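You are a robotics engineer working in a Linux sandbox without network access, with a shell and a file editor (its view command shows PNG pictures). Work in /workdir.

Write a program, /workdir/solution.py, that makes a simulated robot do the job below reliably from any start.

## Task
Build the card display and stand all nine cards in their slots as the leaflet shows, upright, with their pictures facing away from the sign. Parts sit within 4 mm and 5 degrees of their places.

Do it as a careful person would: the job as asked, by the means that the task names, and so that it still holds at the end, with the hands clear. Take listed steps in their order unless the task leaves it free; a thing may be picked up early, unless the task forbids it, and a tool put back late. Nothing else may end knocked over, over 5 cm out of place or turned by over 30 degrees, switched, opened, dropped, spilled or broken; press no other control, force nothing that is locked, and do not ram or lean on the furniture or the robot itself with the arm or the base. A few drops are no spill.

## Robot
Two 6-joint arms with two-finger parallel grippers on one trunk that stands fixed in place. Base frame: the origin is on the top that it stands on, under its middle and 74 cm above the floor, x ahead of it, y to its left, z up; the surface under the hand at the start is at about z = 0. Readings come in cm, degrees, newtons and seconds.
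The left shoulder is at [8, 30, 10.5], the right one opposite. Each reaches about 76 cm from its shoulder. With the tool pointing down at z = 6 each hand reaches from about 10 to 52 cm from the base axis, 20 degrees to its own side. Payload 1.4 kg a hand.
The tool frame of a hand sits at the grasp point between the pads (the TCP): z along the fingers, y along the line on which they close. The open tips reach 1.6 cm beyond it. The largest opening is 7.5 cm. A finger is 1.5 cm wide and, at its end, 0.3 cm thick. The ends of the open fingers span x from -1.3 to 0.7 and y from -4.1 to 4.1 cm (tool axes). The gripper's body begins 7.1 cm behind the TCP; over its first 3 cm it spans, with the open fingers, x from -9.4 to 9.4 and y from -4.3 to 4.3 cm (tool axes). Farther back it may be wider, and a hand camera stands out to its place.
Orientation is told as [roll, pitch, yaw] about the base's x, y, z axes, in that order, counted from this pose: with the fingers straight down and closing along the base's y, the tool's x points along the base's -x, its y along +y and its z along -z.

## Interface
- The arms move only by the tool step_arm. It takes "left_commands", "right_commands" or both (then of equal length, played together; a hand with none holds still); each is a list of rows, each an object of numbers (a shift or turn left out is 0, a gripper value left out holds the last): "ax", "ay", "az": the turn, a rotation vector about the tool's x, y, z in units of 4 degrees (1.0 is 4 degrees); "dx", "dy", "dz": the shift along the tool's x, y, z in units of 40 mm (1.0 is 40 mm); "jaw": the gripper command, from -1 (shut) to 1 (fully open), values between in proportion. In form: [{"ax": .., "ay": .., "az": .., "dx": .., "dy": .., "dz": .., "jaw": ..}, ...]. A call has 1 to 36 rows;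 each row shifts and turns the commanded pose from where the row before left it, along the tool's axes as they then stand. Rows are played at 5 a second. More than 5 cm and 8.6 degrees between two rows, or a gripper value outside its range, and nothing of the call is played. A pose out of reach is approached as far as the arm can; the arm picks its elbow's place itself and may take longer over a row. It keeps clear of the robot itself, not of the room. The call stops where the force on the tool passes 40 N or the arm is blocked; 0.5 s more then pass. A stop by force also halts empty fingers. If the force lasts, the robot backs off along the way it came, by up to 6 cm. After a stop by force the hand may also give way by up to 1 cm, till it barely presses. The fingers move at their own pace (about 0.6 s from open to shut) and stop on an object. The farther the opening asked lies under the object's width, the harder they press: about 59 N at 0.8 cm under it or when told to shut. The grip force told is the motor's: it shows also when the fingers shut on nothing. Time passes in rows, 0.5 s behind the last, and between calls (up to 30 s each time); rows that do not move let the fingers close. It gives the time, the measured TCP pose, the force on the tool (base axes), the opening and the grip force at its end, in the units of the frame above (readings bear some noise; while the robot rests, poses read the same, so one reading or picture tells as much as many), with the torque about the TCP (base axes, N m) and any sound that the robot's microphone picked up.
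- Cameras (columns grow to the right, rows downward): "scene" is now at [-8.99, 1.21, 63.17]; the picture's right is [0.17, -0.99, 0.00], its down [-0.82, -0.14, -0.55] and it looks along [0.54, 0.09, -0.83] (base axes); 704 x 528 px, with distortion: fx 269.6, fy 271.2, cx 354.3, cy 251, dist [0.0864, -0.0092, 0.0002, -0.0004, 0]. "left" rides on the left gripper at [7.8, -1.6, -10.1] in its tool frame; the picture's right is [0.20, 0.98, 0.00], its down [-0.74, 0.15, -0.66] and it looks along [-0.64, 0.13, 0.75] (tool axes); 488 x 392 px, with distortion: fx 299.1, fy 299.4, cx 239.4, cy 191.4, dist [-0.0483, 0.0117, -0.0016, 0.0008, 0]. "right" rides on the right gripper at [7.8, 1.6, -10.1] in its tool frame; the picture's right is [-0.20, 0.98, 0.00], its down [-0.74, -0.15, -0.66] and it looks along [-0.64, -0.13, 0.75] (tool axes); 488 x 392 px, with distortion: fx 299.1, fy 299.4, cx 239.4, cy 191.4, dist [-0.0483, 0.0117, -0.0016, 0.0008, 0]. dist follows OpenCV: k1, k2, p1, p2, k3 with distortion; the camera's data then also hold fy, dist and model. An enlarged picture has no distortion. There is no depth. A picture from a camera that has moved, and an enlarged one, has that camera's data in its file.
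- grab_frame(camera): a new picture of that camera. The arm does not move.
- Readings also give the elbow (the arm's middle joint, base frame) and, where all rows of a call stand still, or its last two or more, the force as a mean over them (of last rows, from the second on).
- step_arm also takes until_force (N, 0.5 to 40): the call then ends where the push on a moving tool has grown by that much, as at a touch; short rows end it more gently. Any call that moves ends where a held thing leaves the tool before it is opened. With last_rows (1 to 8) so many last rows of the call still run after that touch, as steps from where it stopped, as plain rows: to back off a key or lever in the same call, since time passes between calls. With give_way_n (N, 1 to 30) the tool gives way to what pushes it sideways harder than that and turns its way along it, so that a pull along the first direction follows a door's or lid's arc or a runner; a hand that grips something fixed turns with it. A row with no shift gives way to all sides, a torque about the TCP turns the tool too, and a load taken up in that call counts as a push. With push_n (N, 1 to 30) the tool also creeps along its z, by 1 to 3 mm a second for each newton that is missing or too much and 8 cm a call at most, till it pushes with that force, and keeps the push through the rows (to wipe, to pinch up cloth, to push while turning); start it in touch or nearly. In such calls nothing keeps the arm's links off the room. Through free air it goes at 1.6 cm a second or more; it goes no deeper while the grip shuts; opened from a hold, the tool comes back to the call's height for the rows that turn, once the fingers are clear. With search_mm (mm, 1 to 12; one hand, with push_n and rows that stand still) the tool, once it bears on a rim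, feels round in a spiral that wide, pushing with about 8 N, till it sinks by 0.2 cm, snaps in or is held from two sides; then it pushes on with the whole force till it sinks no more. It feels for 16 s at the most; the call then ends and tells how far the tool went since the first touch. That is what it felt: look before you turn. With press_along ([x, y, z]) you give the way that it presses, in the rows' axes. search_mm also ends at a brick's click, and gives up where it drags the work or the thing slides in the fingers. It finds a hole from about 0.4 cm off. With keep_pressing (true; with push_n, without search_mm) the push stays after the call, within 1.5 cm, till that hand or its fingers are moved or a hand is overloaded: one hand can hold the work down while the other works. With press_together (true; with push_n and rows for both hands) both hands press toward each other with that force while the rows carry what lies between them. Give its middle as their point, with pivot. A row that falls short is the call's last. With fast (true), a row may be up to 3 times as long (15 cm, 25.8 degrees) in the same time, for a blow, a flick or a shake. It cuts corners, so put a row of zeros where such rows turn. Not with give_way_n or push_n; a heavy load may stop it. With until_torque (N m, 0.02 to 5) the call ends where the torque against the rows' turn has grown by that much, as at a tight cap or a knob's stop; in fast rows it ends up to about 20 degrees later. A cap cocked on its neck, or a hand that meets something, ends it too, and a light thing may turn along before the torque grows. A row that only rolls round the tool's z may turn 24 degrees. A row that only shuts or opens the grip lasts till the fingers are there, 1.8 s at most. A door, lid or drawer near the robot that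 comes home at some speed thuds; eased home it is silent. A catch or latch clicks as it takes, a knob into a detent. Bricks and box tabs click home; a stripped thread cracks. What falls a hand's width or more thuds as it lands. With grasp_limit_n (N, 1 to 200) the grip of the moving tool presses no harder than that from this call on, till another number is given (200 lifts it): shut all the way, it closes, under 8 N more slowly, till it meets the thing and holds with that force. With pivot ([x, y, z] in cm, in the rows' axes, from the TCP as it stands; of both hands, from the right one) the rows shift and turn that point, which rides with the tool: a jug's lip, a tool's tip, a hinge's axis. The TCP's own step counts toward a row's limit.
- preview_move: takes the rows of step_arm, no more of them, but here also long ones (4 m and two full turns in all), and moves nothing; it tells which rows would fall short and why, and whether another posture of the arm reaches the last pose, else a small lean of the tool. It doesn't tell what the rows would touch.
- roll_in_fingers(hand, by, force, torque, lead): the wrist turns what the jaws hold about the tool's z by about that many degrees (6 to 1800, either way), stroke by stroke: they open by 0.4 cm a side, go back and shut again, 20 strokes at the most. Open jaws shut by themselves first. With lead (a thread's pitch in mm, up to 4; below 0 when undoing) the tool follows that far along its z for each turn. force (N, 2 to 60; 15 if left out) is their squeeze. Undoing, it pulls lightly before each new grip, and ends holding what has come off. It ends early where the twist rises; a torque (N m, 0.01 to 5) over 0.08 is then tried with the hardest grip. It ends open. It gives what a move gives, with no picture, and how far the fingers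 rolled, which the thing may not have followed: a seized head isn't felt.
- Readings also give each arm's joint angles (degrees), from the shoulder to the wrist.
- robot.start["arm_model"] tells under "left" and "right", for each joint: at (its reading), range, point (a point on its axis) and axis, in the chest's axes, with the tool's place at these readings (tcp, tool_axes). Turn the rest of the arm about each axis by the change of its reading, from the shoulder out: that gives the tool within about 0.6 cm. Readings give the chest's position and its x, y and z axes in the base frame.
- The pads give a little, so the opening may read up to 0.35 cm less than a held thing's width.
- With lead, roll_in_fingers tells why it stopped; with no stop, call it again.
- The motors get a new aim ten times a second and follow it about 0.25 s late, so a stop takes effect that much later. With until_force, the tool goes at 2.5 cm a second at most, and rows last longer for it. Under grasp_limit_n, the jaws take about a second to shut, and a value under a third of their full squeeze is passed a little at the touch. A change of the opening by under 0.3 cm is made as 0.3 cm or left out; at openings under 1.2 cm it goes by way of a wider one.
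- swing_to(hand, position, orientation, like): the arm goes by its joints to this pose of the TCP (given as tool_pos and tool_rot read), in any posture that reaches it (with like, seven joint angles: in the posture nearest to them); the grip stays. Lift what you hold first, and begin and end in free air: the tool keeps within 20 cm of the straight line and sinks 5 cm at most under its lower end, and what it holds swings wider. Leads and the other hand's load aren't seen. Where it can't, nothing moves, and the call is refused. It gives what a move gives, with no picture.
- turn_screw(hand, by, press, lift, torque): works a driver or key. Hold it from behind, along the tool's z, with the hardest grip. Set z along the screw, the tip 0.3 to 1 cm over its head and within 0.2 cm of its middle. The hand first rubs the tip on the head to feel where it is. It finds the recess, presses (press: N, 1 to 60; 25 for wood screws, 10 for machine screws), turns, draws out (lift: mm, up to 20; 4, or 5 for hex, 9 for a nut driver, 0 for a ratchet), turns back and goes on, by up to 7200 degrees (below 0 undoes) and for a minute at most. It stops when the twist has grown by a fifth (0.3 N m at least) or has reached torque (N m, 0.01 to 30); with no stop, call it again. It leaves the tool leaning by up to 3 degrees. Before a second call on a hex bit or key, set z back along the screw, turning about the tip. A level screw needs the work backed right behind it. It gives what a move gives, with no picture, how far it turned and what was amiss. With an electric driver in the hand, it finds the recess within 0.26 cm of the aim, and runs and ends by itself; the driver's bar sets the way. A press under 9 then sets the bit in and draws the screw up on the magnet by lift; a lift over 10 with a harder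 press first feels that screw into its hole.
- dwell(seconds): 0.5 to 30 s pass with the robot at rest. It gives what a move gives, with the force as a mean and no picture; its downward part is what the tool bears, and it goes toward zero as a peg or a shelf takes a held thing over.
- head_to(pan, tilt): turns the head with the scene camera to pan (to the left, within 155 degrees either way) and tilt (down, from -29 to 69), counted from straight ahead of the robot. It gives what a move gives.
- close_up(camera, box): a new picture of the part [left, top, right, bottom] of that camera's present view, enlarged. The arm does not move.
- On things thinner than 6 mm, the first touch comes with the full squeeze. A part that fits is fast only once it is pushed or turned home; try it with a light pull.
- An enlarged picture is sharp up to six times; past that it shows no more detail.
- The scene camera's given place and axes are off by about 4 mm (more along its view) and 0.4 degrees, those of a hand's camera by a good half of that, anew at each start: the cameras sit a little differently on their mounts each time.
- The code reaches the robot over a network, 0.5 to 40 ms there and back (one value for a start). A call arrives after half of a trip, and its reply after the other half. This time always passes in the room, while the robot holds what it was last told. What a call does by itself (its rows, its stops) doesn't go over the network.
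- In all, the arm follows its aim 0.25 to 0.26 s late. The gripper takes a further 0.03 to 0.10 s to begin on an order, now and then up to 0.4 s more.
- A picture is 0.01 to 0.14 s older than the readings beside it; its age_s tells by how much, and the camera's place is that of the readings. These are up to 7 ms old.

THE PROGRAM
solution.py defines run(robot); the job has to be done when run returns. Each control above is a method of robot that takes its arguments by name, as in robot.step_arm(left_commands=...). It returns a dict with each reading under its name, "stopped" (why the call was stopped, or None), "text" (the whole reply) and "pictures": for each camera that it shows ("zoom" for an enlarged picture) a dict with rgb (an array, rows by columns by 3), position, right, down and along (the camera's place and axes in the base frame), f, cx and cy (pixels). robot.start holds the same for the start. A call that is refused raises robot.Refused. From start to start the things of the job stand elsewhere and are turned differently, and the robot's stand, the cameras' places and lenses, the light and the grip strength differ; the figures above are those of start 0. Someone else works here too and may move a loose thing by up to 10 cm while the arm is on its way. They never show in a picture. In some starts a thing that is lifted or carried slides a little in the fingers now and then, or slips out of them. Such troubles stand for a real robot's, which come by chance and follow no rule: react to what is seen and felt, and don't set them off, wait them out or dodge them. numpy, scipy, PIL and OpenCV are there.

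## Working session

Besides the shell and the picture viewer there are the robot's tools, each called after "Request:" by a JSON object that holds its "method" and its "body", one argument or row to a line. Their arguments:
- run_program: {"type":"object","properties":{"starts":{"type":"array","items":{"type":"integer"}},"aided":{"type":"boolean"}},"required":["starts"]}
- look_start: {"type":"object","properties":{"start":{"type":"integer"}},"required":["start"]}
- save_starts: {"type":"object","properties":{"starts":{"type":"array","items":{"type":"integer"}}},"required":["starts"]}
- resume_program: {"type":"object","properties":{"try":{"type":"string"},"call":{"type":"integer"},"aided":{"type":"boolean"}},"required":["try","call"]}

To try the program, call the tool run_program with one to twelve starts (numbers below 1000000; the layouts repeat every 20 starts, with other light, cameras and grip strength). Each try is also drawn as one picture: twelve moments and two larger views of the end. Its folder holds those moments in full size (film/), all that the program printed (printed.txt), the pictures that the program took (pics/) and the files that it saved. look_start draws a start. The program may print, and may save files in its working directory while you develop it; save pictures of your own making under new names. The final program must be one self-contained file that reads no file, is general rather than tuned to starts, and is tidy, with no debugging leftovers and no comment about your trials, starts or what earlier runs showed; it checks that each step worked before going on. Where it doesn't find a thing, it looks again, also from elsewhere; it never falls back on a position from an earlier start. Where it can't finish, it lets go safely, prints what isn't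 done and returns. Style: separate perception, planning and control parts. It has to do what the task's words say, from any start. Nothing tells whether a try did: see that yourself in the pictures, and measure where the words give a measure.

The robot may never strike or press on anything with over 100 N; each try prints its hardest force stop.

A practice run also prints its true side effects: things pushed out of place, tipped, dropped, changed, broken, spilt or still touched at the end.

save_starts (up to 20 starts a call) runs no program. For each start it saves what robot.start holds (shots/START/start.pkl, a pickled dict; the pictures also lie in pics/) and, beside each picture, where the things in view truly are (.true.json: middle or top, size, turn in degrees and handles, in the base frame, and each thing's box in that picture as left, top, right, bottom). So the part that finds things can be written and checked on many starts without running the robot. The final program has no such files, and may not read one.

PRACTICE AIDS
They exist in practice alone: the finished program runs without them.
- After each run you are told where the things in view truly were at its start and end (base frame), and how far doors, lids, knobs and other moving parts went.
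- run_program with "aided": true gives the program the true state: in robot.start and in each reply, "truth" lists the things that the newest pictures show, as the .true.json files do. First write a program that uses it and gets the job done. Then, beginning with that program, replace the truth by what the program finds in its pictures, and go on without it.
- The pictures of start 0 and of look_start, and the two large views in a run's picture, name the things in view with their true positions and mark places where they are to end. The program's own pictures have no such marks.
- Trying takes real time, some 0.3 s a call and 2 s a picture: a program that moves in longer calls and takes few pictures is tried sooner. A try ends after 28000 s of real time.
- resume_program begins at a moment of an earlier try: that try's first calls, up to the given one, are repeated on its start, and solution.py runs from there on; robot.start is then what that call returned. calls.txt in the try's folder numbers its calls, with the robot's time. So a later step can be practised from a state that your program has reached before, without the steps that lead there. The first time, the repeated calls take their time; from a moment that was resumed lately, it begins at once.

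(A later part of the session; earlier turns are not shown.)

```bash
cd /workdir && sed -n 260,480p src/50_planning.py; cat src/55_sliding.py
```

```text
    postures = room.arm.solve(shifted(tool, np.outer(lengths, direction)))
    slack = room.arm.chain.slack(postures)
    gaps = room.gaps(np.nan_to_num(postures), opening, load)
    fine = (slack > 0.5) & ((lengths <= least + 0.01) | (gaps > np.minimum(np.maximum.accumulate(gaps), 1.0) - 0.05))
    return postures[:max(1, int(np.cumprod(fine).sum()))]


class GripperSpace:
    """How far each point near a gripper is from it, so that two grips on one part are quickly compared."""
    LOW, HIGH, CELL = np.array([-18.0, -10, -30]), np.array([16.0, 10, 8]), 0.5

    def __init__(self, arm, opening):
        wrist = balls((-4.4, 0, -20), (-4.4, 0, -24), 2, 6.0)
        self.balls = np.vstack([arm.links[-1], finger_balls(opening), wrist])
        axes = [np.arange(low, high, self.CELL, dtype=np.float32) for low, high in zip(self.LOW, self.HIGH)]
        self.field = np.full([len(axis) for axis in axes], 9, np.float32)
        for *centre, radius in self.balls.astype(np.float32):
            x, y, z = np.ix_(*((axis - at) ** 2 for axis, at in zip(axes, centre)))
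            np.minimum(self.field, np.sqrt(x + y + z) - radius, out=self.field)

    def gaps(self, poses, other, other_poses):
        """The gap between the grippers for each pair of tool poses."""
        result = np.zeros((len(poses), len(other_poses)))
        points = transform(other_poses, other.balls[:, :3]).astype(np.float32)
        for row, to_tool in zip(result, inverse(poses).astype(np.float32)):
            cells = np.rint((points @ to_tool[:3, :3].T + (to_tool[:3, 3] - self.LOW)) / self.CELL).astype(int)
            cells = np.clip(cells, 0, np.array(self.field.shape) - 1)
            row[:] = (self.field[cells[..., 0], cells[..., 1], cells[..., 2]] - other.balls[:, 3]).min(1)
        return result


MEETING_LOW, MEETING_HIGH = np.array([18.0, -22, 16]), np.array([48.0, 22, 46])
HANDOVER_COST, MOST_GRIPS = 1.3, 130


class Leg:
    """One arm's share in moving a part: its grip, and the part's pose when it takes over from the other arm."""

    def __init__(self, arm, grip, width):
        self.arm, self.grip, self.width, self.meeting = arm, grip, width, None


class TransferPlanner:
    """Chooses the grips, and the handovers between them, that get a part from where it is to where it belongs."""

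    def __init__(self, world, random):
        self.world, self.random = world, random
        self.arms = list(world.arms.values())
        self.spaces, self.grips = {}, {}

    def space(self, arm, width):
        if (arm, width) not in self.spaces:
            self.spaces[arm, width] = GripperSpace(arm, finger_opening(width))
        return self.spaces[arm, width]

    def all_grips(self, arm, shape):
        if (arm, shape) not in self.grips:
            self.grips[arm, shape] = Grips.of(arm, shape, shape.grips, shape.widths)
        return self.grips[arm, shape]

    def rated(self, arm, part, where, depth, grips):
        room = Room(self.world, arm, [part], other_arm=False)
        merits = Station(room, part.shape, where, depth, grips).merits if len(grips) else 0.0
        return Grips(grips.poses, grips.widths, grips.merits + merits)

    def some(self, grips):
        """The better grips, with chance in the choice so that they differ."""
        order = np.argsort(-grips.merits - self.random.uniform(0, 1, len(grips)))[:MOST_GRIPS]
        return grips[order[np.isfinite(grips.merits[order])]]

    def plan(self, part, where, depth, held_width=None):
        """The legs of the best way found, with its merit."""
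        shape, options, starts, ends = part.shape, [], {}, {}
        for arm in self.arms:
            grips = self.all_grips(arm, shape)
            ends[arm] = self.rated(arm, part, where, depth, grips)
            if held_width is None:
                starts[arm] = self.rated(arm, part, part.pose(), part.depth, grips)
                direct = Grips(grips.poses, grips.widths, starts[arm].merits + ends[arm].merits - grips.merits)
            elif part.parent is arm.tool:
                starts[arm] = Grips(inverse(part.local)[None], np.array([held_width]), np.zeros(1))
                direct = self.rated(arm, part, where, depth, starts[arm])
            else:
                continue
            best = direct.merits.argmax()
            options.append((direct.merits[best], [Leg(arm, direct.poses[best], direct.widths[best])]))
        merit, legs = max(options, key=lambda option: option[0])
        stages = {arm: [self.some(grips)] for arm, grips in starts.items() if np.isfinite(grips.merits).any()}
        for count in (1, 2, 3):
            for first, before in stages.items():
                arms = [self.arms[(self.arms.index(first) + k) % 2] for k in range(count + 1)]
                if count > 1:
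                    before.append(self.some(self.between(arms[-2], shape, before[-1], arms[-3])))
                bound = before[0].merits.max() + ends[arms[-1]].merits.max(initial=-np.inf) - count * HANDOVER_COST
                if bound > merit:
                    found = self.chain(part, arms, before + [self.some(ends[arms[-1]])], merit)
                    merit, legs = found or (merit, legs)
        return merit, legs if np.isfinite(merit) else None

    def between(self, arm, shape, before, giver):
        """Grips that may serve on the way, rated by the room that they leave to the giver's."""
        grips = self.all_grips(arm, shape)
        grips = grips[self.random.permutation(len(grips))[:3 * MOST_GRIPS]]
        fits = self.pairings(giver, before[:20], arm, grips)
        return Grips(grips.poses, grips.widths, np.where(np.isfinite(fits).any(0), grips.merits, -np.inf))

    def pairings(self, giver, given, taker, taken):
        """The merit of each handover from one of these grips to one of those."""
        gaps = np.zeros((len(given), len(taken)))
        for width, other_width in itertools.product(np.unique(given.widths), np.unique(taken.widths)):
            rows, columns = np.flatnonzero(given.widths == width), np.flatnonzero(taken.widths == other_width)
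            gaps[np.ix_(rows, columns)] = self.space(giver, width).gaps(
                given.poses[rows], self.space(taker, other_width), taken.poses[columns])
        return np.where(gaps > 0.8, -0.5 / np.clip(gaps, 0.8, 3.0) - HANDOVER_COST, -np.inf)

    def chain(self, part, arms, stages, floor):
        """The best run of grips, one from each stage, for whose handovers the arms can meet."""
        if not all(map(len, stages)):
            return None
        tables = [self.pairings(arms[k], stages[k], arms[k + 1], stages[k + 1]) for k in range(len(arms) - 1)]
        for _ in range(12):
            totals, choices = stages[0].merits, []
            for table, stage in zip(tables, stages[1:]):
                choices.append((totals[:, None] + table).argmax(0))
                totals = (totals[:, None] + table).max(0) + stage.merits
            if totals.max() <= floor:
                return None
            picks = [totals.argmax()]
            for choice in choices[::-1]:
                picks.insert(0, choice[picks[0]])
            legs = [Leg(arm, stage.poses[k], stage.widths[k]) for arm, stage, k in zip(arms, stages, picks)]
            for k, (giver, taker) in enumerate(zip(legs, legs[1:])):
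                taker.meeting = self.meeting(part, giver, taker)
                if taker.meeting is None:
                    alike = [np.abs(stage.poses[:, :3, :3] - leg.grip[:3, :3]).max((1, 2)) < 0.3
                             for stage, leg in ((stages[k], giver), (stages[k + 1], taker))]
                    tables[k][np.ix_(*alike)] = -np.inf
                    break
            else:
                return totals.max(), legs
        return None

    def meeting(self, part, giver, taker, tries=25000):
        """A pose of the part in the air at which both arms reach their grips with room to spare."""
        poses = pose(self.random.uniform(MEETING_LOW, MEETING_HIGH, (tries, 3)),
                     Rotation.random(tries, self.random).as_rotvec()) @ pose(-part.shape.middle)
        merits = np.zeros(tries)
        for back, leg in itertools.product((0, 5), (giver, taker)):
            slack = leg.arm.chain.slack(leg.arm.solve(poses @ leg.grip @ pose(-back * Z)))
            poses, merits = poses[slack > 5], (merits - 1 / np.clip(slack, 1, 20))[slack > 5]
        merits -= 0.003 * poses[:, 2, 3]
        for where in poses[np.argsort(-merits)[:60]]:
            if all(self.has_room(part, where, *legs) for legs in ((giver, taker), (taker, giver))):
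                return where
        return None

    def has_room(self, part, where, leg, other_leg):
        arm, other = leg.arm, other_leg.arm
        room, opening = Room(self.world, arm, [part], other_arm=False), finger_opening(leg.width)
        postures = arm.solve(where @ leg.grip @ pose(np.outer((0, -5), Z)))
        if room.gaps(postures, opening, transform(inverse(leg.grip), part.shape.skin)).min() < 2.5:
            return False
        (centres, radii), (others, other_radii) = (arm.balls(postures, opening),
                                                   other.balls(other.solve(where @ other_leg.grip), opening))
        links = sum(map(len, arm.links[:3]))
        gaps = np.linalg.norm(centres[:, :links, None] - others, axis=-1) - radii[:links, None] - other_radii
        return gaps.min() > 2.5 and box_distances(transform(inverse(where), centres[0, :links]), part.shape.boxes,
                                                  part.shape.halves).min() > 6.5


def aim_for(place, base):
    """Where a part has to go: its place, moved along with the parts that it sits on."""
    nominal = base.pose() @ place.local
    wanted = transform(nominal, place.ends)
    actual = np.array([point if support is None else
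                       transform(support.part.pose() @ inverse(base.pose() @ support.local), point[None])[0]
                       for point, support in zip(wanted, place.supports)])
    turn = np.cross(unit(wanted[1] - wanted[0]), unit(actual[1] - actual[0]))
    return pose(actual.mean(0), turn) @ pose(-wanted.mean(0)) @ nominal


def viewpoints(room, target, distances, random, count, ceiling=0.0):
    """Free postures from which the arm's camera has the target in the open part of its picture."""
    arm, tries = room.arm, 30000
    rise, around = np.arcsin(random.uniform(0.2, 1, tries)), random.uniform(0, 2 * np.pi, tries)
    back = np.c_[np.cos(rise) * np.cos(around), np.cos(rise) * np.sin(around), np.sin(rise)]
    right = unit(np.cross(back, random.standard_normal((tries, 3))))
    cameras = from_axes(right, np.cross(right, back), -back, target + back * random.uniform(*distances, (tries, 1)))
    cameras = cameras @ pose(turn=np.c_[random.uniform(-24, -10, tries), random.uniform(-12, 12, tries),
                                        np.zeros(tries)] * DEG)
    postures = arm.solve(cameras @ inverse(arm.camera.local))
    postures = postures[arm.chain.slack(postures) > 6]
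    postures = postures[close_to_home(arm, postures)]
    centres, radii = arm.balls(postures, arm.opening)
    upper = len(arm.links[0])
    lowest = (centres[:, upper:, 2] - radii[upper:]).min(1)
    postures = postures[(lowest > ceiling) & ((postures[:, 1] < 15) | (ceiling == 0))][:4 * count]
    return postures[room.gaps(postures, arm.opening) > 2.0][:count]


def gain_of_view(world, arm, posture, things, matter, points=None):
    """How much surer a picture of these points from this posture would make us of what matters (rows of unknowns)."""
    now, arm.joints = arm.joints, posture
    samples = Samples(world, Sight(arm, points), things, 9.0)
    rates = samples.rates(world) if len(samples.rows) > 8 else np.zeros((0, len(world.covariance)))
    arm.joints = now
    if not len(rates):
        return 0.0
    weight = samples.weight * min(1.0, 40 / samples.weight.sum()) / 0.5 ** 2
    rates = np.linalg.qr(rates * np.sqrt(weight)[:, None], mode="r")
    covariance = world.covariance.copy()
    if posture is not now:
        covariance[arm.tool.unknowns], covariance[:, arm.tool.unknowns] = 0, 0
        covariance[arm.tool.unknowns, arm.tool.unknowns] = np.diag(JOINT_PLAY ** 2)
    cross = matter @ covariance @ rates.T
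    before = np.eye(len(matter)) + matter @ covariance @ matter.T
    after = before - cross @ np.linalg.solve(np.eye(len(rates)) + rates @ covariance @ rates.T, cross.T)
    return 0.5 * (np.linalg.slogdet(before)[1] - np.linalg.slogdet(after)[1])


WORK_DISTANCE, WORK_BEARING, WORK_TURN = 37.5, 21 * DEG, 30 * DEG     # where the right arm reaches every place
WALL_X, WALL_WIDTH, WALL_OPENING, WALL_DEPTH = 13.24, 1.52, 2.05, 1.1    # the base's wall outside a slot


def flat_poses(rows, height=0.0):
    """Poses from rows of x, y and yaw."""
    cosine, sine = np.cos(rows[..., 2:]), np.sin(rows[..., 2:])
    return from_axes(cosine * X + sine * Y, cosine * Y - sine * X, Z, rows * (1, 1, 0) + height * Z)


def flat_row(p):
    return np.r_[p[:2, 3], yaw_of(p)]


def footprint_gaps(poses, shape, things):
    """How far a shape at each of these poses is from the things, seen from above; below zero where they overlap."""
    half, gaps = np.ptp(shape.skin, axis=0)[:2] / 2, np.full(poses.shape[:-2], 50.0)
    for thing in things:
        frame = flat_poses(flat_row(thing.pose()))
        outline = transform(inverse(frame) @ thing.pose(), thing.shape.skin)
        other = np.ptp(outline, axis=0)[:2] / 2
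        relative = inverse(frame @ pose((outline.min(0) + outline.max(0)) / 2)) @ poses
        turn, shift = relative[..., :2, :2], relative[..., :2, 3]
        apart = np.maximum(np.abs(shift) - other - np.abs(turn) @ half,
                           np.abs(np.einsum("...ij,...i->...j", turn, shift)) - half - other @ np.abs(turn))
        gaps = np.minimum(gaps, apart.max(-1))
    return gaps


def awkwardness(rows, arm):
    """How far these places of the base are from the one that suits the arm best."""
    x, y = np.moveaxis(rows[..., :2] - arm.chain.foot[:2], -1, 0)
    bearing = np.arctan2(y, x)
    turn = (rows[..., 2] - bearing - WORK_TURN + np.pi) % (2 * np.pi) - np.pi
    return ((np.hypot(x, y) - WORK_DISTANCE) / 2) ** 2 + ((bearing - WORK_BEARING) / 0.12) ** 2 + (turn / 0.12) ** 2


def base_way(world, base, arm, random):
    """Poses through which to slide the base to where the arm can build on it, and how much better that place is."""
    start = flat_row(base.pose())
    others = [root for root in world.roots() if root is not base]
    share = np.linspace(0, 1, 41)[:, None]
    blend = np.array([1, 4, 6, 4, 1]) * share ** np.arange(5) * (1 - share) ** np.arange(4, -1, -1)

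    def place_costs(rows, gaps):
        return awkwardness(rows, arm) + 2 * np.maximum(1.0 - gaps, 0) ** 2

    def costs(controls):
        ways = blend @ controls
        gaps = footprint_gaps(flat_poses(ways), base.shape, others)
        steps = np.linalg.norm(np.diff(ways, axis=1) * (1, 1, 14), axis=-1)
        return (place_costs(ways[:, -1], gaps[:, -1]) + 0.05 * np.sqrt(len(share) * (steps ** 2).sum(1))
                + 0.15 * (np.maximum(1.0 - gaps[:, 1:], 0) ** 2 * steps).sum(1))

    goal = arm.chain.foot[:2] + WORK_DISTANCE * np.array([np.cos(WORK_BEARING), np.sin(WORK_BEARING)])
    turn = (WORK_BEARING + WORK_TURN - start[2]) % (2 * np.pi)
    options = []
    for way_round in (turn, turn - 2 * np.pi):
        mean, scatter = line(start, np.r_[goal, start[2] + way_round], 5), np.outer((0, 1, 1, 1, 0.5), (5, 5, 0.25))
        for _ in range(25):
            tries = mean + scatter * random.standard_normal((300, 5, 3))
            best = tries[np.argsort(costs(tries))[:25]]
            mean, scatter = best.mean(0), 0.5 * (scatter + best.std(0))
        options.append(mean)
    way = blend @ options[np.argmin(costs(np.array(options)))]
    before, after = place_costs(way[[0, -1]], footprint_gaps(flat_poses(way[[0, -1]]), base.shape, others))
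    return flat_poses(way), before - after


def wall_stroke(world, base, way):
    """The arm and the pinch on a wall of the base that go farthest along the way, and how far they go."""
    grips = np.array([pose((side * WALL_X, y, BASE_TOP - WALL_DEPTH), lean * DEG * X) @ pose(turn=yaw * DEG * Z)
                      @ from_axes(-X, Y, -Z, FINGER_TIP * Z)
                      for side in (-1, 1) for y in (-6, -2, 2) for lean in (-12, 0, 12) for yaw in (-90, 90)])
    options = []
    for arm in world.arms.values():
        room = Room(world, arm, world.family(base), other_arm=False)
        postures = arm.solve(way[:, None] @ grips)
        slack = np.minimum(arm.chain.slack(postures), arm.chain.slack(arm.solve(shifted(way[:, None] @ grips, 3 * Z))))
        fine = np.cumprod(slack > 6, 0).astype(bool)
        fine[fine] = room.gaps(postures[fine], WALL_OPENING) > 0.3
        fine = np.cumprod(fine, 0).astype(bool)
        merits = fine.sum(0) + 0.2 * np.where(fine, slack, 25).min(0).clip(0, 25) * fine[0] + 4 * grips[:, 2, 2] ** 2
        options.append((merits.max(), fine.sum(0)[merits.argmax()], arm, grips[merits.argmax()]))
    _, count, arm, grip = max(options, key=lambda option: option[0])
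    return arm, grip, way[:count]


def fingertip_poses(arm, point, random, tries=40000):
    """Tool poses within reach, leaning every way, whose shut fingers just touch a level surface at this point."""
    tools = (pose(point, np.c_[random.uniform(-1.1, 1.1, (tries, 2)), np.zeros(tries)])
             @ pose(turn=np.outer(random.uniform(-np.pi, np.pi, tries), Z)) @ from_axes(-X, Y, -Z, FINGER_TIP * Z))
    tools = tools[arm.chain.slack(arm.solve(tools)) > 5][:2500]
    corners = transform(tools, np.array([(x, y, FINGER_TIP) for x in (-0.7, 0.7) for y in (-0.3, 0.3)]))
    return shifted(tools, point - corners[np.arange(len(tools)), corners[..., 2].argmin(1)])


RAKE_POINT, RAKE_PIVOT = 8.8, 7.2       # a shelf that is pulled near one end turns about a point towards the other


def rake_stroke(world, arm, part, random):
    """Tool poses in which a fingertip, caught in a shelf's card slot, swings the near end closer; and its poses."""
    now = part.pose()
    end, face = np.sign(transform(inverse(now), arm.chain.foot[None])[0, :2])
    pivot, slot = transform(now, np.array([(-end * RAKE_PIVOT, 0, 0), (end * RAKE_POINT, 0, SHELF_HEIGHT)]))
    swings = pose(pivot, np.outer(np.arange(0, 31, 1.0) * DEG * end * face, Z)) @ pose(-pivot)
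    loose = [thing for thing in world.things() if thing.shape.weight and thing is not part]
    free = footprint_gaps(swings @ now @ pose(1.4 * face * Y), part.shape, loose) > 1.6
    swings, towards = swings[:int(np.cumprod(free).sum())], face * now[:3, 1]
    if len(swings) < 7:
        return None, None
    shifts = np.vstack([-0.5 * towards, transform(swings, slot[None])[:, 0] - slot + 0.3 * towards])
    tools, room = fingertip_poses(arm, slot, random), Room(world, arm, [part], other_arm=False)
    slack, gaps = np.full(len(tools), 15.0), np.full(len(tools), 1.0)
    for shift in np.vstack([shifts[::6], shifts[-1], shifts[[0, -1]] + 2.5 * Z]):
        postures = arm.solve(shifted(tools, shift))
        slack = np.minimum(slack, arm.chain.slack(postures))
        fine = (slack > 2) & (gaps > LEAST_GAP)
        gaps[fine] = np.minimum(gaps[fine], room.gaps(postures[fine], 0.0))
    fine = (slack > 2) & (gaps > LEAST_GAP)
    if not fine.any():
        return None, None
    merits = 3 * tools[fine, :3, 2] @ towards - tools[fine, 2, 2] - 0.3 / gaps[fine] - 3 / slack[fine]
    say('rake',fine.sum(),'gap %.2f slack %.1f'%tuple(v[fine][merits.argmax()] for v in (gaps,slack)),'swing',len(swings),tools[fine][merits.argmax()][:3,2])  # dbg
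    return shifted(tools[fine][merits.argmax()], shifts), swings @ now
```

```bash
cd /workdir && cat src/60_control.py src/70_task.py
```

```text
# ======================================================================================
# Control
# ======================================================================================

STIFFNESS = np.array([80, 80, 80, 10, 10, 10]) * DEG           # N m for each degree that a joint is held back
STICTION = np.array([0.3, 0.7, 0.45, 0.5, 0.45, 0.42])         # how far a command leads when a joint breaks away
JOINT_LAG = np.array([0.155, 0.5, 0.33, 0.22, 0.235, 0.21])    # how far friction holds a moving joint back
JOINT_SCATTER = np.array([0.1, 0.2, 0.15, 0.17, 0.17, 0.17])   # how exactly a joint can be set
JOINT_SETS = np.array(list(itertools.product((0, 1), repeat=6)), bool)
ROW_SHIFT, ROW_TURN, MOST_ROWS = 4.0, 4 * DEG, 36
NO_WRENCH = np.zeros(6)


class Trouble(Exception):
    """A step did not work."""


class Stopped(Trouble):
    """The robot ended a move early."""


class Astray(Trouble):
    """A thing is not where it was thought to be."""

    def __init__(self, thing):
        super().__init__(f"the {thing.name} is not where it should be")
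        self.thing = thing


class Sag:
    """Learns how far an arm's joints come to rest from their commands, friction aside."""

    def __init__(self):
        self.samples, self.weights = np.zeros((0, 3, 6)), np.zeros((0, 6))

    def kinship(self, postures):
        squares = np.sum((postures[..., None, :] - self.samples[:, 0]) ** 2, -1)
        return 0.1 * np.exp(-squares / 10000) + 0.01 * np.exp(-squares / 200)

    def note(self, posture, miss, moved):
        self.samples = np.concatenate([self.samples[-150:], [[posture, miss, np.where(moved, 0.2, 3.0) ** 2]]])
        postures, misses, variances = self.samples.transpose(1, 0, 2)
        kinship = self.kinship(postures)
        self.weights = np.transpose([np.linalg.solve(kinship + np.diag(variance), miss)
                                     for variance, miss in zip(variances.T, misses.T)])

    def at(self, postures):
        return self.kinship(postures) @ self.weights


class Driver:
    """Sends the arms through postures, and keeps the world's model up with the readings."""

    def __init__(self, robot, world):
        self.robot, self.world = robot, world
        self.commands = {arm: arm.joints for arm in world.arms.values()}
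        self.sags = {arm: Sag() for arm in world.arms.values()}

    def note(self, reply):
        for hand, arm in self.world.arms.items():
            arm.moved_to(arm.chain.solve(read_pose(reply[hand + "_tool_pos"], reply[hand + "_tool_rot"])))
            arm.opening = max(reply[hand + "_width"], 0.0)
        return reply

    def picture(self, arm, box=None):
        if box is None:
            picture = self.robot.grab_frame(camera=arm.hand)["pictures"][arm.hand]
        else:
            picture = self.robot.close_up(camera=arm.hand, box=box)["pictures"]["zoom"]
        arm.moved_to(arm.chain.solve(camera_pose(picture) @ inverse(arm.given_camera)))
        return picture

    def lead(self, arm, postures, wrench=NO_WRENCH):
        """How far commands have to lead for the tool to bear its load, and to press with this torque and force."""
        wrench, part = np.broadcast_to(wrench, np.shape(postures)), arm.held()
        if part:
            lever = arm.chain.tool(postures)[..., :3, :3] @ transform(part.local, part.shape.middle[None])[0] / 100
            wrench = wrench + part.shape.weight * np.concatenate([np.cross(lever, Z), 0 * lever + Z], -1)
        torques = np.einsum("...ij,...i->...j", arm.chain.rates(postures), wrench * [1, 1, 1, 0.01, 0.01, 0.01]) / DEG
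        return self.sags[arm].at(postures) + torques / STIFFNESS

    def play(self, arm, commands, opening=None, **options):
        """One row for each of these joint commands, or more where a step is too long for a row."""
        path = [self.commands[arm]]
        for command in commands:
            step = inverse(arm.chain.tool(path[-1])) @ arm.chain.tool(command)
            length = max(np.linalg.norm(step[:3, 3]) / 4.6, np.linalg.norm(turn_of(step)) / (8.2 * DEG))
            path += list(line(path[-1], command, 2 if length < 1 else 3 + int(length))[1:])
        for first in range(0, len(path) - 1, MOST_ROWS):
            some = np.array(path[first:first + MOST_ROWS + 1])
            tools = arm.chain.tool(some)
            steps = inverse(tools[:-1]) @ tools[1:]
            rows = [dict(zip(("dx", "dy", "dz", "ax", "ay", "az"), map(float, row)))
                    for row in np.c_[steps[:, :3, 3] / ROW_SHIFT, turn_of(steps) / ROW_TURN]]
            if opening is not None:
                rows[0]["jaw"] = float(np.clip(2 * opening / OPEN - 1, -1, 1))
            reply = self.note(self.robot.step_arm(**{arm.hand + "_commands": rows}, **options))
            self.commands[arm] = arm.joints if reply["stopped"] else some[-1]
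            if reply["stopped"]:
                raise Stopped(f"the {arm.hand} arm was stopped: {reply['stopped']}")

    def anchor(self, arm):
        """In free air: name the pose outright, so that the rows that follow start from a known command."""
        tool = arm.chain.tool(arm.joints)
        self.commands[arm] = arm.joints
        self.note(self.robot.swing_to(hand=arm.hand, position=tool[:3, 3].tolist(),
                                      orientation=pose_angles(tool).tolist()))

    def set_fingers(self, arm, opening, **options):
        self.play(arm, [self.commands[arm]], opening, **options)

    def glide(self, arm, postures, wrench=NO_WRENCH, opening=None):
        """Through postures that lie close together, one a row, leading each joint by its friction."""
        postures = np.asarray(postures)
        heading = np.clip(np.diff(np.vstack([arm.joints, postures]), axis=0) / 0.08, -1, 1)
        self.play(arm, postures + self.lead(arm, postures, wrench) + JOINT_LAG * heading, opening)

    def follow(self, arm, way, speed=1.0, opening=None):
        """Through free air along straight joint moves, slowing down at each corner."""
        postures = [arm.joints]
        for corner in way:
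            start = postures[-1]
            tools = arm.chain.tool(line(start, corner, 21))
            steps = inverse(tools[:-1]) @ tools[1:]
            pace = max(np.linalg.norm(steps[:, :3, 3], axis=1).max() / 3.0,
                       np.linalg.norm(turn_of(steps), axis=1).max() / (5.3 * DEG))
            share = np.linspace(0, 1, 3 + int(20 * pace / speed))[1:, None]
            postures += list(start + (corner - start) * share * share * (3 - 2 * share))
        postures, last_leg = np.array(postures[1:] + 2 * postures[-1:]), postures[-1] - start
        commands = postures + self.lead(arm, postures)
        commands[-3:] += JOINT_LAG * np.clip(last_leg, -1, 1)
        self.play(arm, commands, opening)
        miss = postures[-1] - arm.joints
        if np.abs(miss).max() < 2.0:
            self.sags[arm].note(arm.joints, self.sags[arm].at(arm.joints) + miss, np.abs(last_leg) > 2.0)

    def drag(self, arm, tools, middle):
        """Pull something over the table through these tool poses, pressing ever harder while its middle lags."""
        wrench = np.array([0, 0, 0, 0, 0, 1.0])
        for goal in tools:
            for _ in range(5):
                self.glide(arm, [arm.solve(goal)], wrench)
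                tool, rates = arm.tool.pose(), arm.chain.rates(arm.joints)[2:5]
                lag = np.r_[turn_of(goal @ inverse(tool))[2], (goal - tool)[:2, 3]]
                wrench[2:5] += 0.7 * np.linalg.solve(rates / STIFFNESS @ rates.T * (1, 0.01, 0.01) / DEG, lag)
                wrench[2:5] /= max(1.0, abs(wrench[2]) / 1.8, np.linalg.norm(wrench[3:5]) / 16)
                off = np.linalg.norm(((goal - tool) @ middle)[:2, 3]) + 12 * abs(lag[0])
                say('   drag',flat_row(tool@middle)/[1,1,DEG],flat_row(goal@middle)/[1,1,DEG],wrench[2:5],'z %.2f'%(tool-goal)[2,3],arm.opening)  # dbg
                if off < 1.0:
                    break
            if off > 3.0 or arm.opening < 0.5:
                return

    def settle(self, arm, tool, frame, tolerances, tries=10):
        """Nudge the joints until a frame that rides with the tool is as near its goal as the tolerances ask."""
        goal, habit = arm.solve(tool), np.zeros(6)
        to_frame = adjoint(inverse(shifted(frame, -tool[:3, 3])))
        rates = to_frame @ arm.chain.rates(goal + arm.offsets()) / tolerances[:, None]
        for _ in range(tries):
            miss = rates @ (goal - arm.joints)
            if miss @ miss < 1:
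                return True
            steps = [np.linalg.solve((rates * chosen).T @ (rates * chosen) + np.eye(6), (rates * chosen).T @ miss)
                     for chosen in JOINT_SETS[1:]]
            costs = [np.sum((miss - rates @ step) ** 2) + 0.5 * np.sum((rates * chosen * JOINT_SCATTER) ** 2)
                     for step, chosen in zip(steps, JOINT_SETS[1:])]
            step, chosen = steps[np.argmin(costs)], JOINT_SETS[1 + np.argmin(costs)]
            target = arm.joints + step
            rest = target + self.lead(arm, target) + habit
            self.play(arm, [rest + 1.3 * STICTION * np.sign(step) * chosen, rest, rest])
            habit += 0.3 * np.clip(target - arm.joints, -0.6, 0.6)
        return False


# ======================================================================================
# The task
# ======================================================================================

RAISED = np.array([0.0, -15.0, 80.0, 40.0, 90.0, 0.0])       # well above everything on the table
TALLEST = 27.0
NUDGED = spread(0, 2.0, 0.7, 0)
SEEN = 0.5                # this share of its edges shows that a thing is there
SCAN_POINTS = sorted(itertools.product((45, 65, 25), (-12, -42, 18)), key=lambda p: abs(p[0] - 45) + abs(p[1] + 12))


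class Bench:
    """The things on the table, and the looking that keeps them known."""

    def __init__(self, robot):
        self.world = world = World(robot.start)
        self.driver = Driver(robot, world)
        self.left, self.right = world.arms["left"], world.arms["right"]
        self.random = np.random.default_rng(0)
        self.base, self.white_tray, self.green_tray, self.leaflet = self.fixtures = [
            world.add(name, None, np.eye(4), np.zeros(6), shape)
            for name, shape in (("base", base_shape()), ("white tray", white_tray_shape()),
                                ("green tray", green_tray_shape()), ("leaflet", leaflet_shape()))]
        for root in self.fixtures:
            root.known = False
        held, lying = spread(0.5, 0.4, 0.04, 0.02), spread(0.05, 0.5, 0.15, 0.02)
        self.sides = [world.add("side", self.white_tray, pose((*place, TRAY_FLOOR)), held, side_shape())
                      for place in SIDE_HOLDERS]
        self.posts = [world.add("post", self.white_tray, pose((*place, TRAY_FLOOR)), held, post_shape())
                      for place in POST_HOLDERS]
        self.cards = [world.add(paint + " card", self.white_tray, pose((*place, CARD_HOLDER_FLOOR)), held, card_shape(paint))
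                      for place, paint in zip(CARD_HOLDERS, PACKED_CARDS)]
        for parts, depth in ((self.sides, HOLDER_TOP - TRAY_FLOOR), (self.posts, POST_HOLDER_TOP - TRAY_FLOOR),
                             (self.cards, HOLDER_TOP - CARD_HOLDER_FLOOR)):
            for part in parts:
                part.depth = depth
        self.shelves = [world.add("shelf", self.green_tray, pose((0, y, TRAY_FLOOR)), lying, shelf_shape())
                        for y in SHELF_PLACES]
        self.sign = world.add("sign", self.green_tray, pose((0, SIGN_PLACE, TRAY_FLOOR)), lying, sign_shape())
        self.matches = {}       # for each thing, the share of its edges that was found when it was last in view

    def other(self, arm):
        return self.left if arm is self.right else self.right

    def go(self, arm, posture, opening=None):
        """Take the arm to a posture, round everything; the other arm makes way if it has to."""
        self.make_way(arm, posture[None], opening)
        for crowded in (True, False):
            router = Router(Room(self.world, arm), max(arm.opening, opening or 0), arm.load(), self.random)
            way = router.route(arm.joints, posture, 150 if crowded else 700)
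            if way is not None:
                return self.driver.follow(arm, way[1:], 0.7 if arm.held() else 1.0, opening)
            if crowded and not self.other(arm).held():
                self.park(self.other(arm))
        raise Trouble(f"the {arm.hand} arm finds no way")

    def make_way(self, arm, postures, opening=None):
        alone, together = (Room(self.world, arm, other_arm=both).gaps(postures, opening or arm.opening, arm.load())
                           for both in (False, True))
        if np.any(together < np.minimum(alone, 1.5) - 0.01) and not self.other(arm).held():
            self.park(self.other(arm))

    def park(self, arm):
        posture = RAISED + np.eye(6)[0] * (30 if arm is self.left else -30)
        if np.abs(arm.joints - posture).max() > 3:
            way = Router(Room(self.world, arm), arm.opening, arm.load(), self.random).route(arm.joints, posture, 700)
            if way is None:
                raise Trouble(f"the {arm.hand} arm finds no way out")
            self.driver.follow(arm, way[1:])
            self.driver.anchor(arm)

    def look(self, arm, box=None):
        """Take a picture, and fit all that is known to it."""
        view = View(self.world, arm, self.driver.picture(arm, box))
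        fits = {root: fit_view(self.world, view, self.world.family(root))
                for root in self.world.roots() if root is not self.leaflet}
        for root, fit in fits.items():
            if not fit.good and fit.total > 60 and root.parent is None:
                fits[root] = best_fit(self.world, view, root, [root.local], NUDGED, 0.7) or fit
            self.matches.update(fits[root].matches)
        return view, fits

    def look_from_above(self, arm, point):
        options = viewpoints(Room(self.world, arm), np.r_[point, 2.0], (32, 55), self.random, 40, TALLEST)
        if not len(options):
            return None
        back = unit((arm.true_tool(options) @ arm.camera.local)[:, :3, 3] - np.r_[point, 2.0])
        self.go(arm, options[np.argmax(back[:, 2] - 0.002 * np.linalg.norm((options - arm.joints) * LEVERS, axis=1)
                                       + self.random.uniform(0, 0.15, len(options)))])
        return self.look(arm)[0]

    def survey(self):
        """Raise the arms, then find the base, the trays and the leaflet from high above."""
        for arm in self.world.arms.values():
            self.driver.follow(arm, [RAISED])
            self.driver.anchor(arm)
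        for arm in (self.right, self.left, self.right):
            for point in SCAN_POINTS:
                view = self.look_from_above(arm, point)
                for root in self.fixtures:
                    if view and not root.known and (root is self.base or self.base.known):
                        locate(self.world, view, root)
                if all(root.known for root in self.fixtures):
                    return
            self.park(arm)
        raise Trouble("not found: " + ", ".join(root.name for root in self.fixtures if not root.known))

    def look_for(self, arm, point, matter, distances, things=None, ceiling=0.0):
        """Go where a picture tells most about what matters, and take it."""
        options = viewpoints(Room(self.world, arm), point, distances, self.random, 14, ceiling)
        gains = [gain_of_view(self.world, arm, option, things or self.world.things(), matter)
                 - 0.002 * np.linalg.norm((option - arm.joints) * LEVERS) for option in options]
        if gains:
            self.go(arm, options[np.argmax(gains)])
            return self.look(arm)[0]
        return None

    def calibrate(self, arm, things):
        """Learn the errors of the arm's readings from pictures of these things out of many postures."""
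        every = np.eye(len(self.world.covariance))
        matter = np.vstack([every[arm.zeros.unknowns] / 0.05,
                            every[arm.mount.unknowns] / spread(0.03, 0.03, 0.03, 0.03)[:, None],
                            every[arm.camera.unknowns] / spread(0.03, 0.03, 0.02, 0.02)[:, None]])
        for count, thing in enumerate(things):
            self.look_for(arm, thing.pose()[:3, 3], matter, (18, 50), ceiling=(TALLEST, 22, 14, 8)[min(count, 3)])

    def measure(self, matter, things, details, observers, most=4):
        """Take pictures until the errors that matter (a function that gives their rows) are each known to within one.

        The details are sets of points that are worth enlarging. Only the observers may move for a better view.
        """
        used = set()
        for _ in range(most):
            rows = matter()
            say('    doubt %.2f'%self.world.doubt_of(rows))  # dbg
            if self.world.doubt_of(rows) < 1:
                return True
            stands = [(arm, arm.joints, 0.0) for arm in self.world.arms.values()]
            for arm in observers:
                stands += [(arm, posture, 0.25 + 0.002 * np.linalg.norm((posture - arm.joints) * LEVERS)) for posture in
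                           viewpoints(Room(self.world, arm), np.vstack(details).mean(0), (16, 42), self.random, 8)]
            options = [(gain_of_view(self.world, arm, posture, things, rows, points) - cost, arm, posture, number)
                       for arm, posture, cost in stands for number, points in enumerate(details)
                       if (arm, number) not in used or cost]
            gain, arm, posture, number = max(options, key=lambda option: option[0], default=(0, None, None, 0))
            if gain < 0.08:
                break
            if posture is not arm.joints:
                self.go(arm, posture)
                used = {each for each in used if each[0] is not arm}
            used.add((arm, number))
            self.look(arm, Sight(arm, details[number]).box)
        return self.world.doubt_of(matter()) < 1

    def free_arms(self, point):
        """The arms that hold nothing, the nearer first."""
        return sorted((arm for arm in self.world.arms.values() if not arm.held()),
                      key=lambda arm: np.linalg.norm(arm.chain.foot - point))

    def confirm(self, thing, guesses=(), deviations=NUDGED):
        """Make sure by a new picture that a thing is where it is thought to be, or at a guess, or else find it."""
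        middle = transform(thing.pose(), thing.shape.skin).mean(0)
        rows = np.eye(len(self.world.covariance))[thing.unknowns] / spread(0.2, 0.2, 0.03, 0.03)[:, None]
        for arm in self.free_arms(middle)[:1] * 2:
            self.matches.pop(thing, None)
            view = self.look_for(arm, middle, rows, (22, 50), [thing], 8.0)
            if view and (len(guesses) or self.matches.get(thing, 0) < SEEN):
                fit = best_fit(self.world, view, thing, [thing.local, *guesses], deviations)
                self.matches[thing] = fit.matches.get(thing, 0) if fit else 0
            if self.matches.get(thing, 0) > SEEN:
                return
        self.find(thing)

    def find(self, thing):
        """Search for a thing that is not where it was, and for what it stood on."""
        last = thing.pose()[:3, 3]
        for point in [last[:2], last[:2]] + SCAN_POINTS:
            for arm in self.free_arms(np.r_[point, 0]):
                view = self.look_from_above(arm, point)
                for each in thing.lineage()[::-1] if view else []:
                    if self.matches.get(each, 0) < SEEN:
                        fit = locate(self.world, view, each)
                        self.matches.update(fit.matches if fit else {})
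                if self.matches.get(thing, 0) > SEEN:
                    return
        raise Trouble(f"the {thing.name} is not to be found")
```

```bash
cd /workdir && cat src/75_hands.py src/80_job.py
```

```text
IN_HAND = np.array([0.4 * DEG, 2.5 * DEG, 0.4 * DEG, 0.25, 0.04, 0.25])      # doubts about a held part, in the tool's axes
SLIDING = np.array([0, 3.5 * DEG, 0, 0.4, 0, 0.4])                           # how it may slide between the pads
GRIP_LEEWAY = np.array([1.5 * DEG, 2 * DEG, 1.5 * DEG, 0.25, 0.15, 0.25])
WALL_LEEWAY = np.array([2 * DEG, 2 * DEG, 1.5 * DEG, 0.4, 0.08, 0.2])
SEATED = spread(1.0, 0.4, 0.06, 0.25)                                         # doubts about a part in its place
PUSH_DOWN = np.r_[0, 0, 0, -Z]


def around(point, size):
    return point + size * np.array(list(itertools.product((-1, 1), repeat=3)))


def held_grip(arm, width):
    return Grips(inverse(arm.held().local)[None], np.array([width]), np.zeros(1))


class Hands:
    """Taking, handing over and putting in; each is checked, and raises Trouble if it did not work."""

    def __init__(self, bench):
        self.bench, self.world, self.driver = bench, bench.world, bench.driver

    def line_to(self, arm, tool, step=0.5):
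        """Postures on the straight line from where the tool is to this pose."""
        goal = arm.solve(tool)
        start = arm.true_tool(arm.joints)
        shares = np.linspace(0, 1, 2 + int(np.linalg.norm(tool[:3, 3] - start[:3, 3]) / step))[1:, None]
        postures = arm.solve(pose(start[:3, 3] + shares * (tool - start)[:3, 3], shares * turn_of(tool @ inverse(start)))
                             @ shifted(start, -start[:3, 3]))
        if not arm.chain.slack(postures).min() > 0:
            raise Trouble(f"the {arm.hand} arm cannot reach")
        return np.vstack([postures, goal])

    def approach(self, arm, thing, grip, way_out, opening, leeway, pause=0.0):
        """Bring the open fingers round a thing: look from a little way off, then go in straight."""
        bench, planned = self.bench, thing.pose() @ grip
        way = straight_way(Room(self.world, arm, other_arm=False), planned, way_out, 4, 9, opening)
        bench.make_way(arm, way, opening)
        bench.go(arm, way[-1], opening)
        bench.matches.pop(thing, None)
        bench.look(arm)
        if bench.matches.get(thing, 1) < SEEN and thing.parent is not bench.other(arm).tool:
            raise Astray(thing)
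        observers = [each for each in [bench.other(arm)] if not each.held()]
        bench.measure(lambda: self.world.errors(thing, arm.tool, planned, 0.6 * leeway), self.world.family(thing),
                      [around(planned[:3, 3], 5)], observers, 2)
        tool = thing.pose() @ grip
        say('  approach',arm.hand,thing.name,'way',len(way),'moved',(inverse(planned)@tool)[:3,3],'match',bench.matches.get(thing))  # dbg
        if np.linalg.norm((tool - planned)[:3, 3]) > 2.0:
            raise Trouble(f"the {thing.name} has moved")
        self.driver.glide(arm, self.line_to(arm, shifted(tool, (len(way) - 1) * 0.45 * way_out), 1.0))
        self.driver.glide(arm, self.line_to(arm, shifted(tool, pause * way_out), 0.6))
        if np.linalg.norm(arm.tool.pose()[:3, 3] - tool[:3, 3] - pause * way_out) > 1.0:
            self.withdraw(arm, way_out)
            raise Trouble(f"something is in the way at the {thing.name}")
        self.driver.settle(arm, shifted(tool, pause * way_out), shifted(tool, pause * way_out), leeway, 6)
        return tool

    def withdraw(self, arm, way_out, least=4.0, most=8.0):
        room = Room(self.world, arm)
        way = straight_way(room, arm.true_tool(arm.joints), way_out, least, most, arm.opening, arm.load())
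        self.driver.glide(arm, way)

    def close(self, arm, width):
        self.driver.set_fingers(arm, 0.0)
        say('  closed',arm.opening,'of',width)  # dbg
        return width - 0.45 < arm.opening < width + 0.25

    def relax(self, arm):
        """Stop pressing, so that nothing springs when the fingers open."""
        self.driver.play(arm, [arm.joints + self.driver.lead(arm, arm.joints)] * 2)

    def grasp(self, part, leg, tool, way_out):
        """Close the fingers on a part. The pads bring it into their plane; within that it stays as it was."""
        arm = leg.arm
        tool = self.approach(arm, part, inverse(part.pose()) @ tool, way_out, finger_opening(leg.width), GRIP_LEEWAY)
        off = inverse(arm.tool.pose()) @ tool
        if not self.close(arm, leg.width):
            self.driver.set_fingers(arm, finger_opening(leg.width))
            self.withdraw(arm, way_out)
            raise Astray(part)
        self.world.attach(part, arm.tool, pose(off[:3, 3] * (1, 0, 1), turn_of(off) * Y) @ inverse(leg.grip), np.zeros(6))
        self.world.loosen(part, IN_HAND, inverse(part.local))
        part.width = leg.width

    def inspect(self, arm, least_looseness=1.0):
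        """See how the held part sits in the fingers."""
        part, bench = arm.held(), self.bench
        for looseness in (least_looseness, 2.5):
            self.world.loosen(part, looseness * SLIDING, inverse(part.local))
            bench.matches.pop(part, None)
            before = part.local  # dbg
            bench.look(arm)
            say('  in hand',part.name,bench.matches.get(part),(part.local@inverse(before))[:3,3],turn_of(part.local@inverse(before))/DEG)  # dbg
            if bench.matches.get(part, 1) > SEEN:
                return
        raise Astray(part)

    def take(self, part, leg):
        arm, depth = leg.arm, part.depth
        station = Station(Room(self.world, arm, [part], other_arm=False), part.shape, part.pose(), depth,
                          Grips(leg.grip[None], np.array([leg.width]), np.zeros(1)))
        self.grasp(part, leg, station.tools[0], station.exits[0])
        self.withdraw(arm, Z, depth + MOUTH_GAP, depth + 5)
        self.inspect(arm)

    def hand_over(self, giver, leg):
        part, taker, bench = giver.held(), leg.arm, self.bench
        width = part.width
        bench.go(giver, giver.solve(leg.meeting @ inverse(part.local)))
        self.inspect(giver)
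        tool = part.pose() @ leg.grip
        self.grasp(part, leg, tool, -tool[:3, 2])
        self.driver.set_fingers(giver, finger_opening(width))
        self.withdraw(giver, -giver.tool.pose()[:3, 2], 5.0, 9.0)
        self.inspect(taker)
        bench.park(giver)

    def put_in(self, arm, place):
        """Line the held part up over its place, lower it in, press it home and let go."""
        part, bench = arm.held(), self.bench
        station = Station(Room(self.world, arm, other_arm=False), part.shape, aim_for(place, bench.base), place.depth,
                          held_grip(arm, part.width))
        if not np.isfinite(station.merits[0]):
            raise Trouble(f"the {place.name} cannot be reached with this grip")
        self.world.relabel(part, inverse(station.tools[0] @ part.local) @ aim_for(place, bench.base))
        over = place.depth + MOUTH_GAP
        way = straight_way(Room(self.world, arm, other_arm=False), self.tool_over(arm, place, over), Z, 0, 3,
                           part.width, arm.load())
        bench.make_way(arm, way)
        bench.go(arm, way[-1])
        bench.matches.pop(bench.base, None)
        self.inspect(arm)
        if bench.matches.get(bench.base, 1) < SEEN:
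            bench.confirm(bench.base)
        for attempt in range(8):
            self.driver.glide(arm, self.line_to(arm, self.tool_over(arm, place, over), 0.4))
            if attempt:
                self.inspect(arm)
            self.line_up(arm, place, over, attempt)
            if self.enter(arm, place) and self.press_home(arm, place):
                break
        else:
            self.withdraw(arm, Z, place.depth + 1, place.depth + 4)
            raise Trouble(f"the {place.name} does not go in")
        place.part, part.depth = part, place.depth
        self.world.attach(part, bench.base, inverse(bench.base.pose()) @ aim_for(place, bench.base), SEATED)
        self.driver.set_fingers(arm, finger_opening(part.width))
        self.withdraw(arm, station.exits[0])

    def tool_over(self, arm, place, height, aside=(0, 0)):
        return aim_for(place, self.bench.base) @ pose((*aside, height)) @ inverse(arm.held().local)

    def heights(self, part, place):
        """How far each end of a part is above its seat."""
        return transform(inverse(aim_for(place, self.bench.base)) @ part.pose(), place.ends)[:, 2]

    def measure_against(self, arm, place, tolerances):
        """Look until it is known to within these tolerances how the held part stands to its place."""
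        part, bench = arm.held(), self.bench
        mouth = aim_for(place, bench.base) @ pose(place.depth * Z)
        supports = [support.part if support else bench.base for support in place.supports]

        def errors():
            return np.vstack([self.world.errors(part, bench.base, mouth, tolerances)[:3]]
                             + [self.world.errors(part, support, mouth @ pose(end), tolerances)[3:] / np.sqrt(2)
                                for end, support in zip(place.ends, supports)])

        ends = transform(mouth, place.ends)
        details = [np.vstack([around(end, 2.5) for end in ends] + [around(mouth[:3, 3] + 5 * Z, 2.5)])]
        details += [around(end, 3.0) for end in ends if np.linalg.norm(place.ends[0]) > 5]
        bench.measure(errors, [part] + self.world.family(bench.base), details, [bench.other(arm)])

    def line_up(self, arm, place, height, attempt):
        self.measure_against(arm, place, 0.3 * place.tolerances)
        mouth = aim_for(place, self.bench.base) @ pose(place.depth * Z)
        aside = place.tolerances[3:5] * 0.9 * min(attempt // 2, 1.5) * np.array([np.cos(2.4 * attempt), np.sin(2.4 * attempt)])
        settled = self.driver.settle(arm, self.tool_over(arm, place, height, aside), mouth, 0.45 * place.tolerances)
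        say('  lined up',place.name,attempt,settled,*off_of(self,arm.held(),place))  # dbg

    def lower(self, arm, way, force):
        """Straight down by this much, and then press with this force."""
        tools = shifted(arm.true_tool(arm.joints), np.outer(np.linspace(0, way, 2 + int(way / 0.2))[1:], -Z))
        postures = arm.solve(tools)
        self.driver.glide(arm, np.vstack([postures, postures[-1:]]), force * PUSH_DOWN)

    def enter(self, arm, place):
        part = arm.held()
        self.lower(arm, max(self.heights(part, place).mean() - place.depth + 0.5, 0.1), 0.0)
        for force in (0, 4, 8):
            if force:
                self.lower(arm, 0.1, force)
            say('   enter',force,*off_of(self,part,place),self.heights(part,place)-place.depth)  # dbg
            if self.heights(part, place).max() < place.depth - place.grab:
                return True
        self.relax(arm)
        return False

    def press_home(self, arm, place):
        """Press the part down, ever harder until a picture shows that it is home or that it has missed its place."""
        part = arm.held()
        for force in (5, 12, 20):
            self.lower(arm, max(self.heights(part, place).mean(), 0.05), 2)
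            self.lower(arm, 0.1, force)
            say('   home',force,*off_of(self,part,place),self.heights(part,place))  # dbg
            self.relax(arm)
            self.world.loosen(self.bench.base, 0.1 * NUDGED)
            self.inspect(arm, 0.5)
            self.measure_against(arm, place, np.array([1, 1, 1, 1, 1, 0.12]))
            heights = self.heights(part, place)
            say('   seen',*off_of(self,part,place),heights)  # dbg
            if heights.min() < 0.25 and heights.max() < 0.5:
                return True
            if heights.max() > place.depth - 0.3:
                break
        return False

    def rake(self, arm, part, way, lies):
        """Swing a shelf closer with a fingertip in its card slot."""
        start = part.local
        tool = self.approach(arm, part, inverse(part.pose()) @ way[0], Z, 0.0, GRIP_LEEWAY, 0.4)
        self.lower(arm, 0.4, 3.0)
        self.driver.glide(arm, arm.solve(tool @ inverse(way[0]) @ way), 3.0 * PUSH_DOWN)
        self.withdraw(arm, Z, 2.5)
        guesses = inverse(part.parent.pose() if part.parent else np.eye(4)) @ lies
        part.local = guesses[-1]
        self.bench.confirm(part, guesses[:-3:5], spread(0, 3.0, 0.8, 0))
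        say('  raked',flat_row(start)/[1,1,DEG],flat_row(part.local)/[1,1,DEG],flat_row(guesses[-1])/[1,1,DEG])  # dbg

    def slide_base(self, arm, grip, way):
        """Pinch a wall of the base and drag it along the way, pressing as hard as its friction asks."""
        base, driver = self.bench.base, self.driver
        tool = self.approach(arm, base, grip, Z, WALL_OPENING, WALL_LEEWAY, WALL_DEPTH + 0.4)
        self.lower(arm, WALL_DEPTH + 0.4, 0.0)
        say('  wall',(inverse(tool)@arm.tool.pose())[:3,3])  # dbg
        if (arm.tool.pose() - tool)[2, 3] < 0.4 and self.close(arm, WALL_WIDTH):
            grip = inverse(base.pose()) @ arm.tool.pose()
            self.bench.make_way(arm, arm.solve(way @ grip), WALL_OPENING)
            driver.drag(arm, np.concatenate([way, way[-1:]]) @ grip, inverse(grip))
            self.relax(arm)
            self.relax(arm)
            base.local = flat_poses(flat_row(arm.tool.pose() @ inverse(grip)))
            self.world.doubt(base, spread(0.03, 3.0, 0.7, 0.03))
            for tray in self.bench.fixtures[1:3]:
                if footprint_gaps(way, base.shape, [tray]).min() < 2.0:
                    self.world.loosen(tray, spread(0, 1.5, 0.5, 0))
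        driver.set_fingers(arm, WALL_OPENING)
        self.withdraw(arm, Z)


AWKWARD = -3.2        # the merit of a way below which a shelf is first raked closer


class Job:
    """The leaflet's steps."""

    def __init__(self, bench):
        self.bench, self.world, self.driver, self.hands = bench, bench.world, bench.driver, Hands(bench)
        self.planner = TransferPlanner(bench.world, bench.random)
        self.steps = leaflet_steps()
        self.places = [place for step in self.steps for place in step]

    def get_to_know(self):
        bench = self.bench
        base, white, green, _ = bench.fixtures
        bench.survey()
        bench.calibrate(bench.right, (base, green, base, white, base, green, base, base))
        bench.park(bench.right)
        bench.calibrate(bench.left, (base, base, white, base, green, white, base, base))
        bench.park(bench.left)

    def set_base(self):
        """Slide the base to where the right arm reaches all of its places."""
        bench = self.bench
        for _ in range(10):
            way, gain = base_way(self.world, bench.base, bench.right, bench.random)
            say('base at',flat_row(way[0])/[1,1,DEG],'to',flat_row(way[-1])/[1,1,DEG],gain)  # dbg
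            if gain < 1.2:
                return
            self.hands.slide_base(*wall_stroke(self.world, bench.base, way))
            for thing in bench.fixtures[:3]:
                if self.world.doubt_of(np.eye(len(self.world.covariance))[thing.unknowns][3:]) > 0.2:
                    bench.confirm(thing)

    def spare_parts(self, place):
        used = [other.part for other in self.places]
        return [thing for thing in self.world.frames if thing.name == place.kind and thing not in used]

    def plan(self, place):
        """The merit of the best way to fill a place, the legs of that way, and the part to use."""
        bench, aim = self.bench, aim_for(place, self.bench.base)
        held = [arm.held() for arm in self.world.arms.values() if arm.held()]
        parts = sorted(self.spare_parts(place), key=lambda part: np.linalg.norm(part.pose()[:3, 3] - bench.right.chain.foot))
        options = [(*self.planner.plan(part, aim, place.depth, part.width if held else None), part)
                   for part in held or parts[:1 if place.kind == "shelf" else 2]]
        for m,l,p in options: say('plan',place.name,'%.2f'%m,[(l.arm.hand,l.grip[:3,3],l.grip[:3,2]) for l in l or []])  # dbg
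        return max(options, key=lambda option: option[0])

    def fill(self, place):
        merit, legs, part = self.plan(place)
        for _ in range(3):
            if place.kind == "shelf" and merit < AWKWARD and part.parent not in self.world.tools():
                way, lies = rake_stroke(self.world, self.bench.right, part, self.bench.random)
                if way is not None:
                    self.hands.rake(self.bench.right, part, way, lies)
                    merit, legs, part = self.plan(place)
        if not legs:
            raise Trouble(f"there is no way to bring the {place.name}")
        if not legs[0].arm.held():
            self.hands.take(part, legs[0])
        for giver, taker in zip(legs, legs[1:]):
            self.hands.hand_over(giver.arm, taker)
        self.hands.put_in(legs[-1].arm, place)
        self.bench.look(legs[-1].arm)
        say('placed',place.name,self.bench.matches.get(part),*off_of(self.hands,part,place))  # dbg

    def recover(self, trouble):
        say('TROUBLE',type(trouble).__name__,trouble)  # dbg
        for arm in self.world.arms.values():
            self.driver.anchor(arm)
        if isinstance(trouble, Astray) and trouble.thing.parent not in self.world.tools():
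            self.bench.confirm(trouble.thing)

    def persist(self, action, *arguments):
        """Do a step, and deal with what goes wrong, until it has worked."""
        for _ in range(3):
            try:
                return action(*arguments)
            except Trouble as trouble:
                self.recover(trouble)
        return action(*arguments)

    def do(self):
        bench = self.bench
        if not bench.base.known:
            self.get_to_know()
        if not any(place.part for place in self.places):
            self.persist(self.set_base)
        for step in self.steps:
            for place in sorted(step, key=lambda place: -place.local[0, 3]):
                if not place.part:
                    self.persist(self.fill, place)

    def undone(self):
        return [place.name for place in self.places if not place.part]


def run(robot):
    job = Job(Bench(robot))
    try:
        job.do()
    except Trouble as trouble:
        print(f"Giving up: {trouble}. Not done: {', '.join(job.undone())}.")
```

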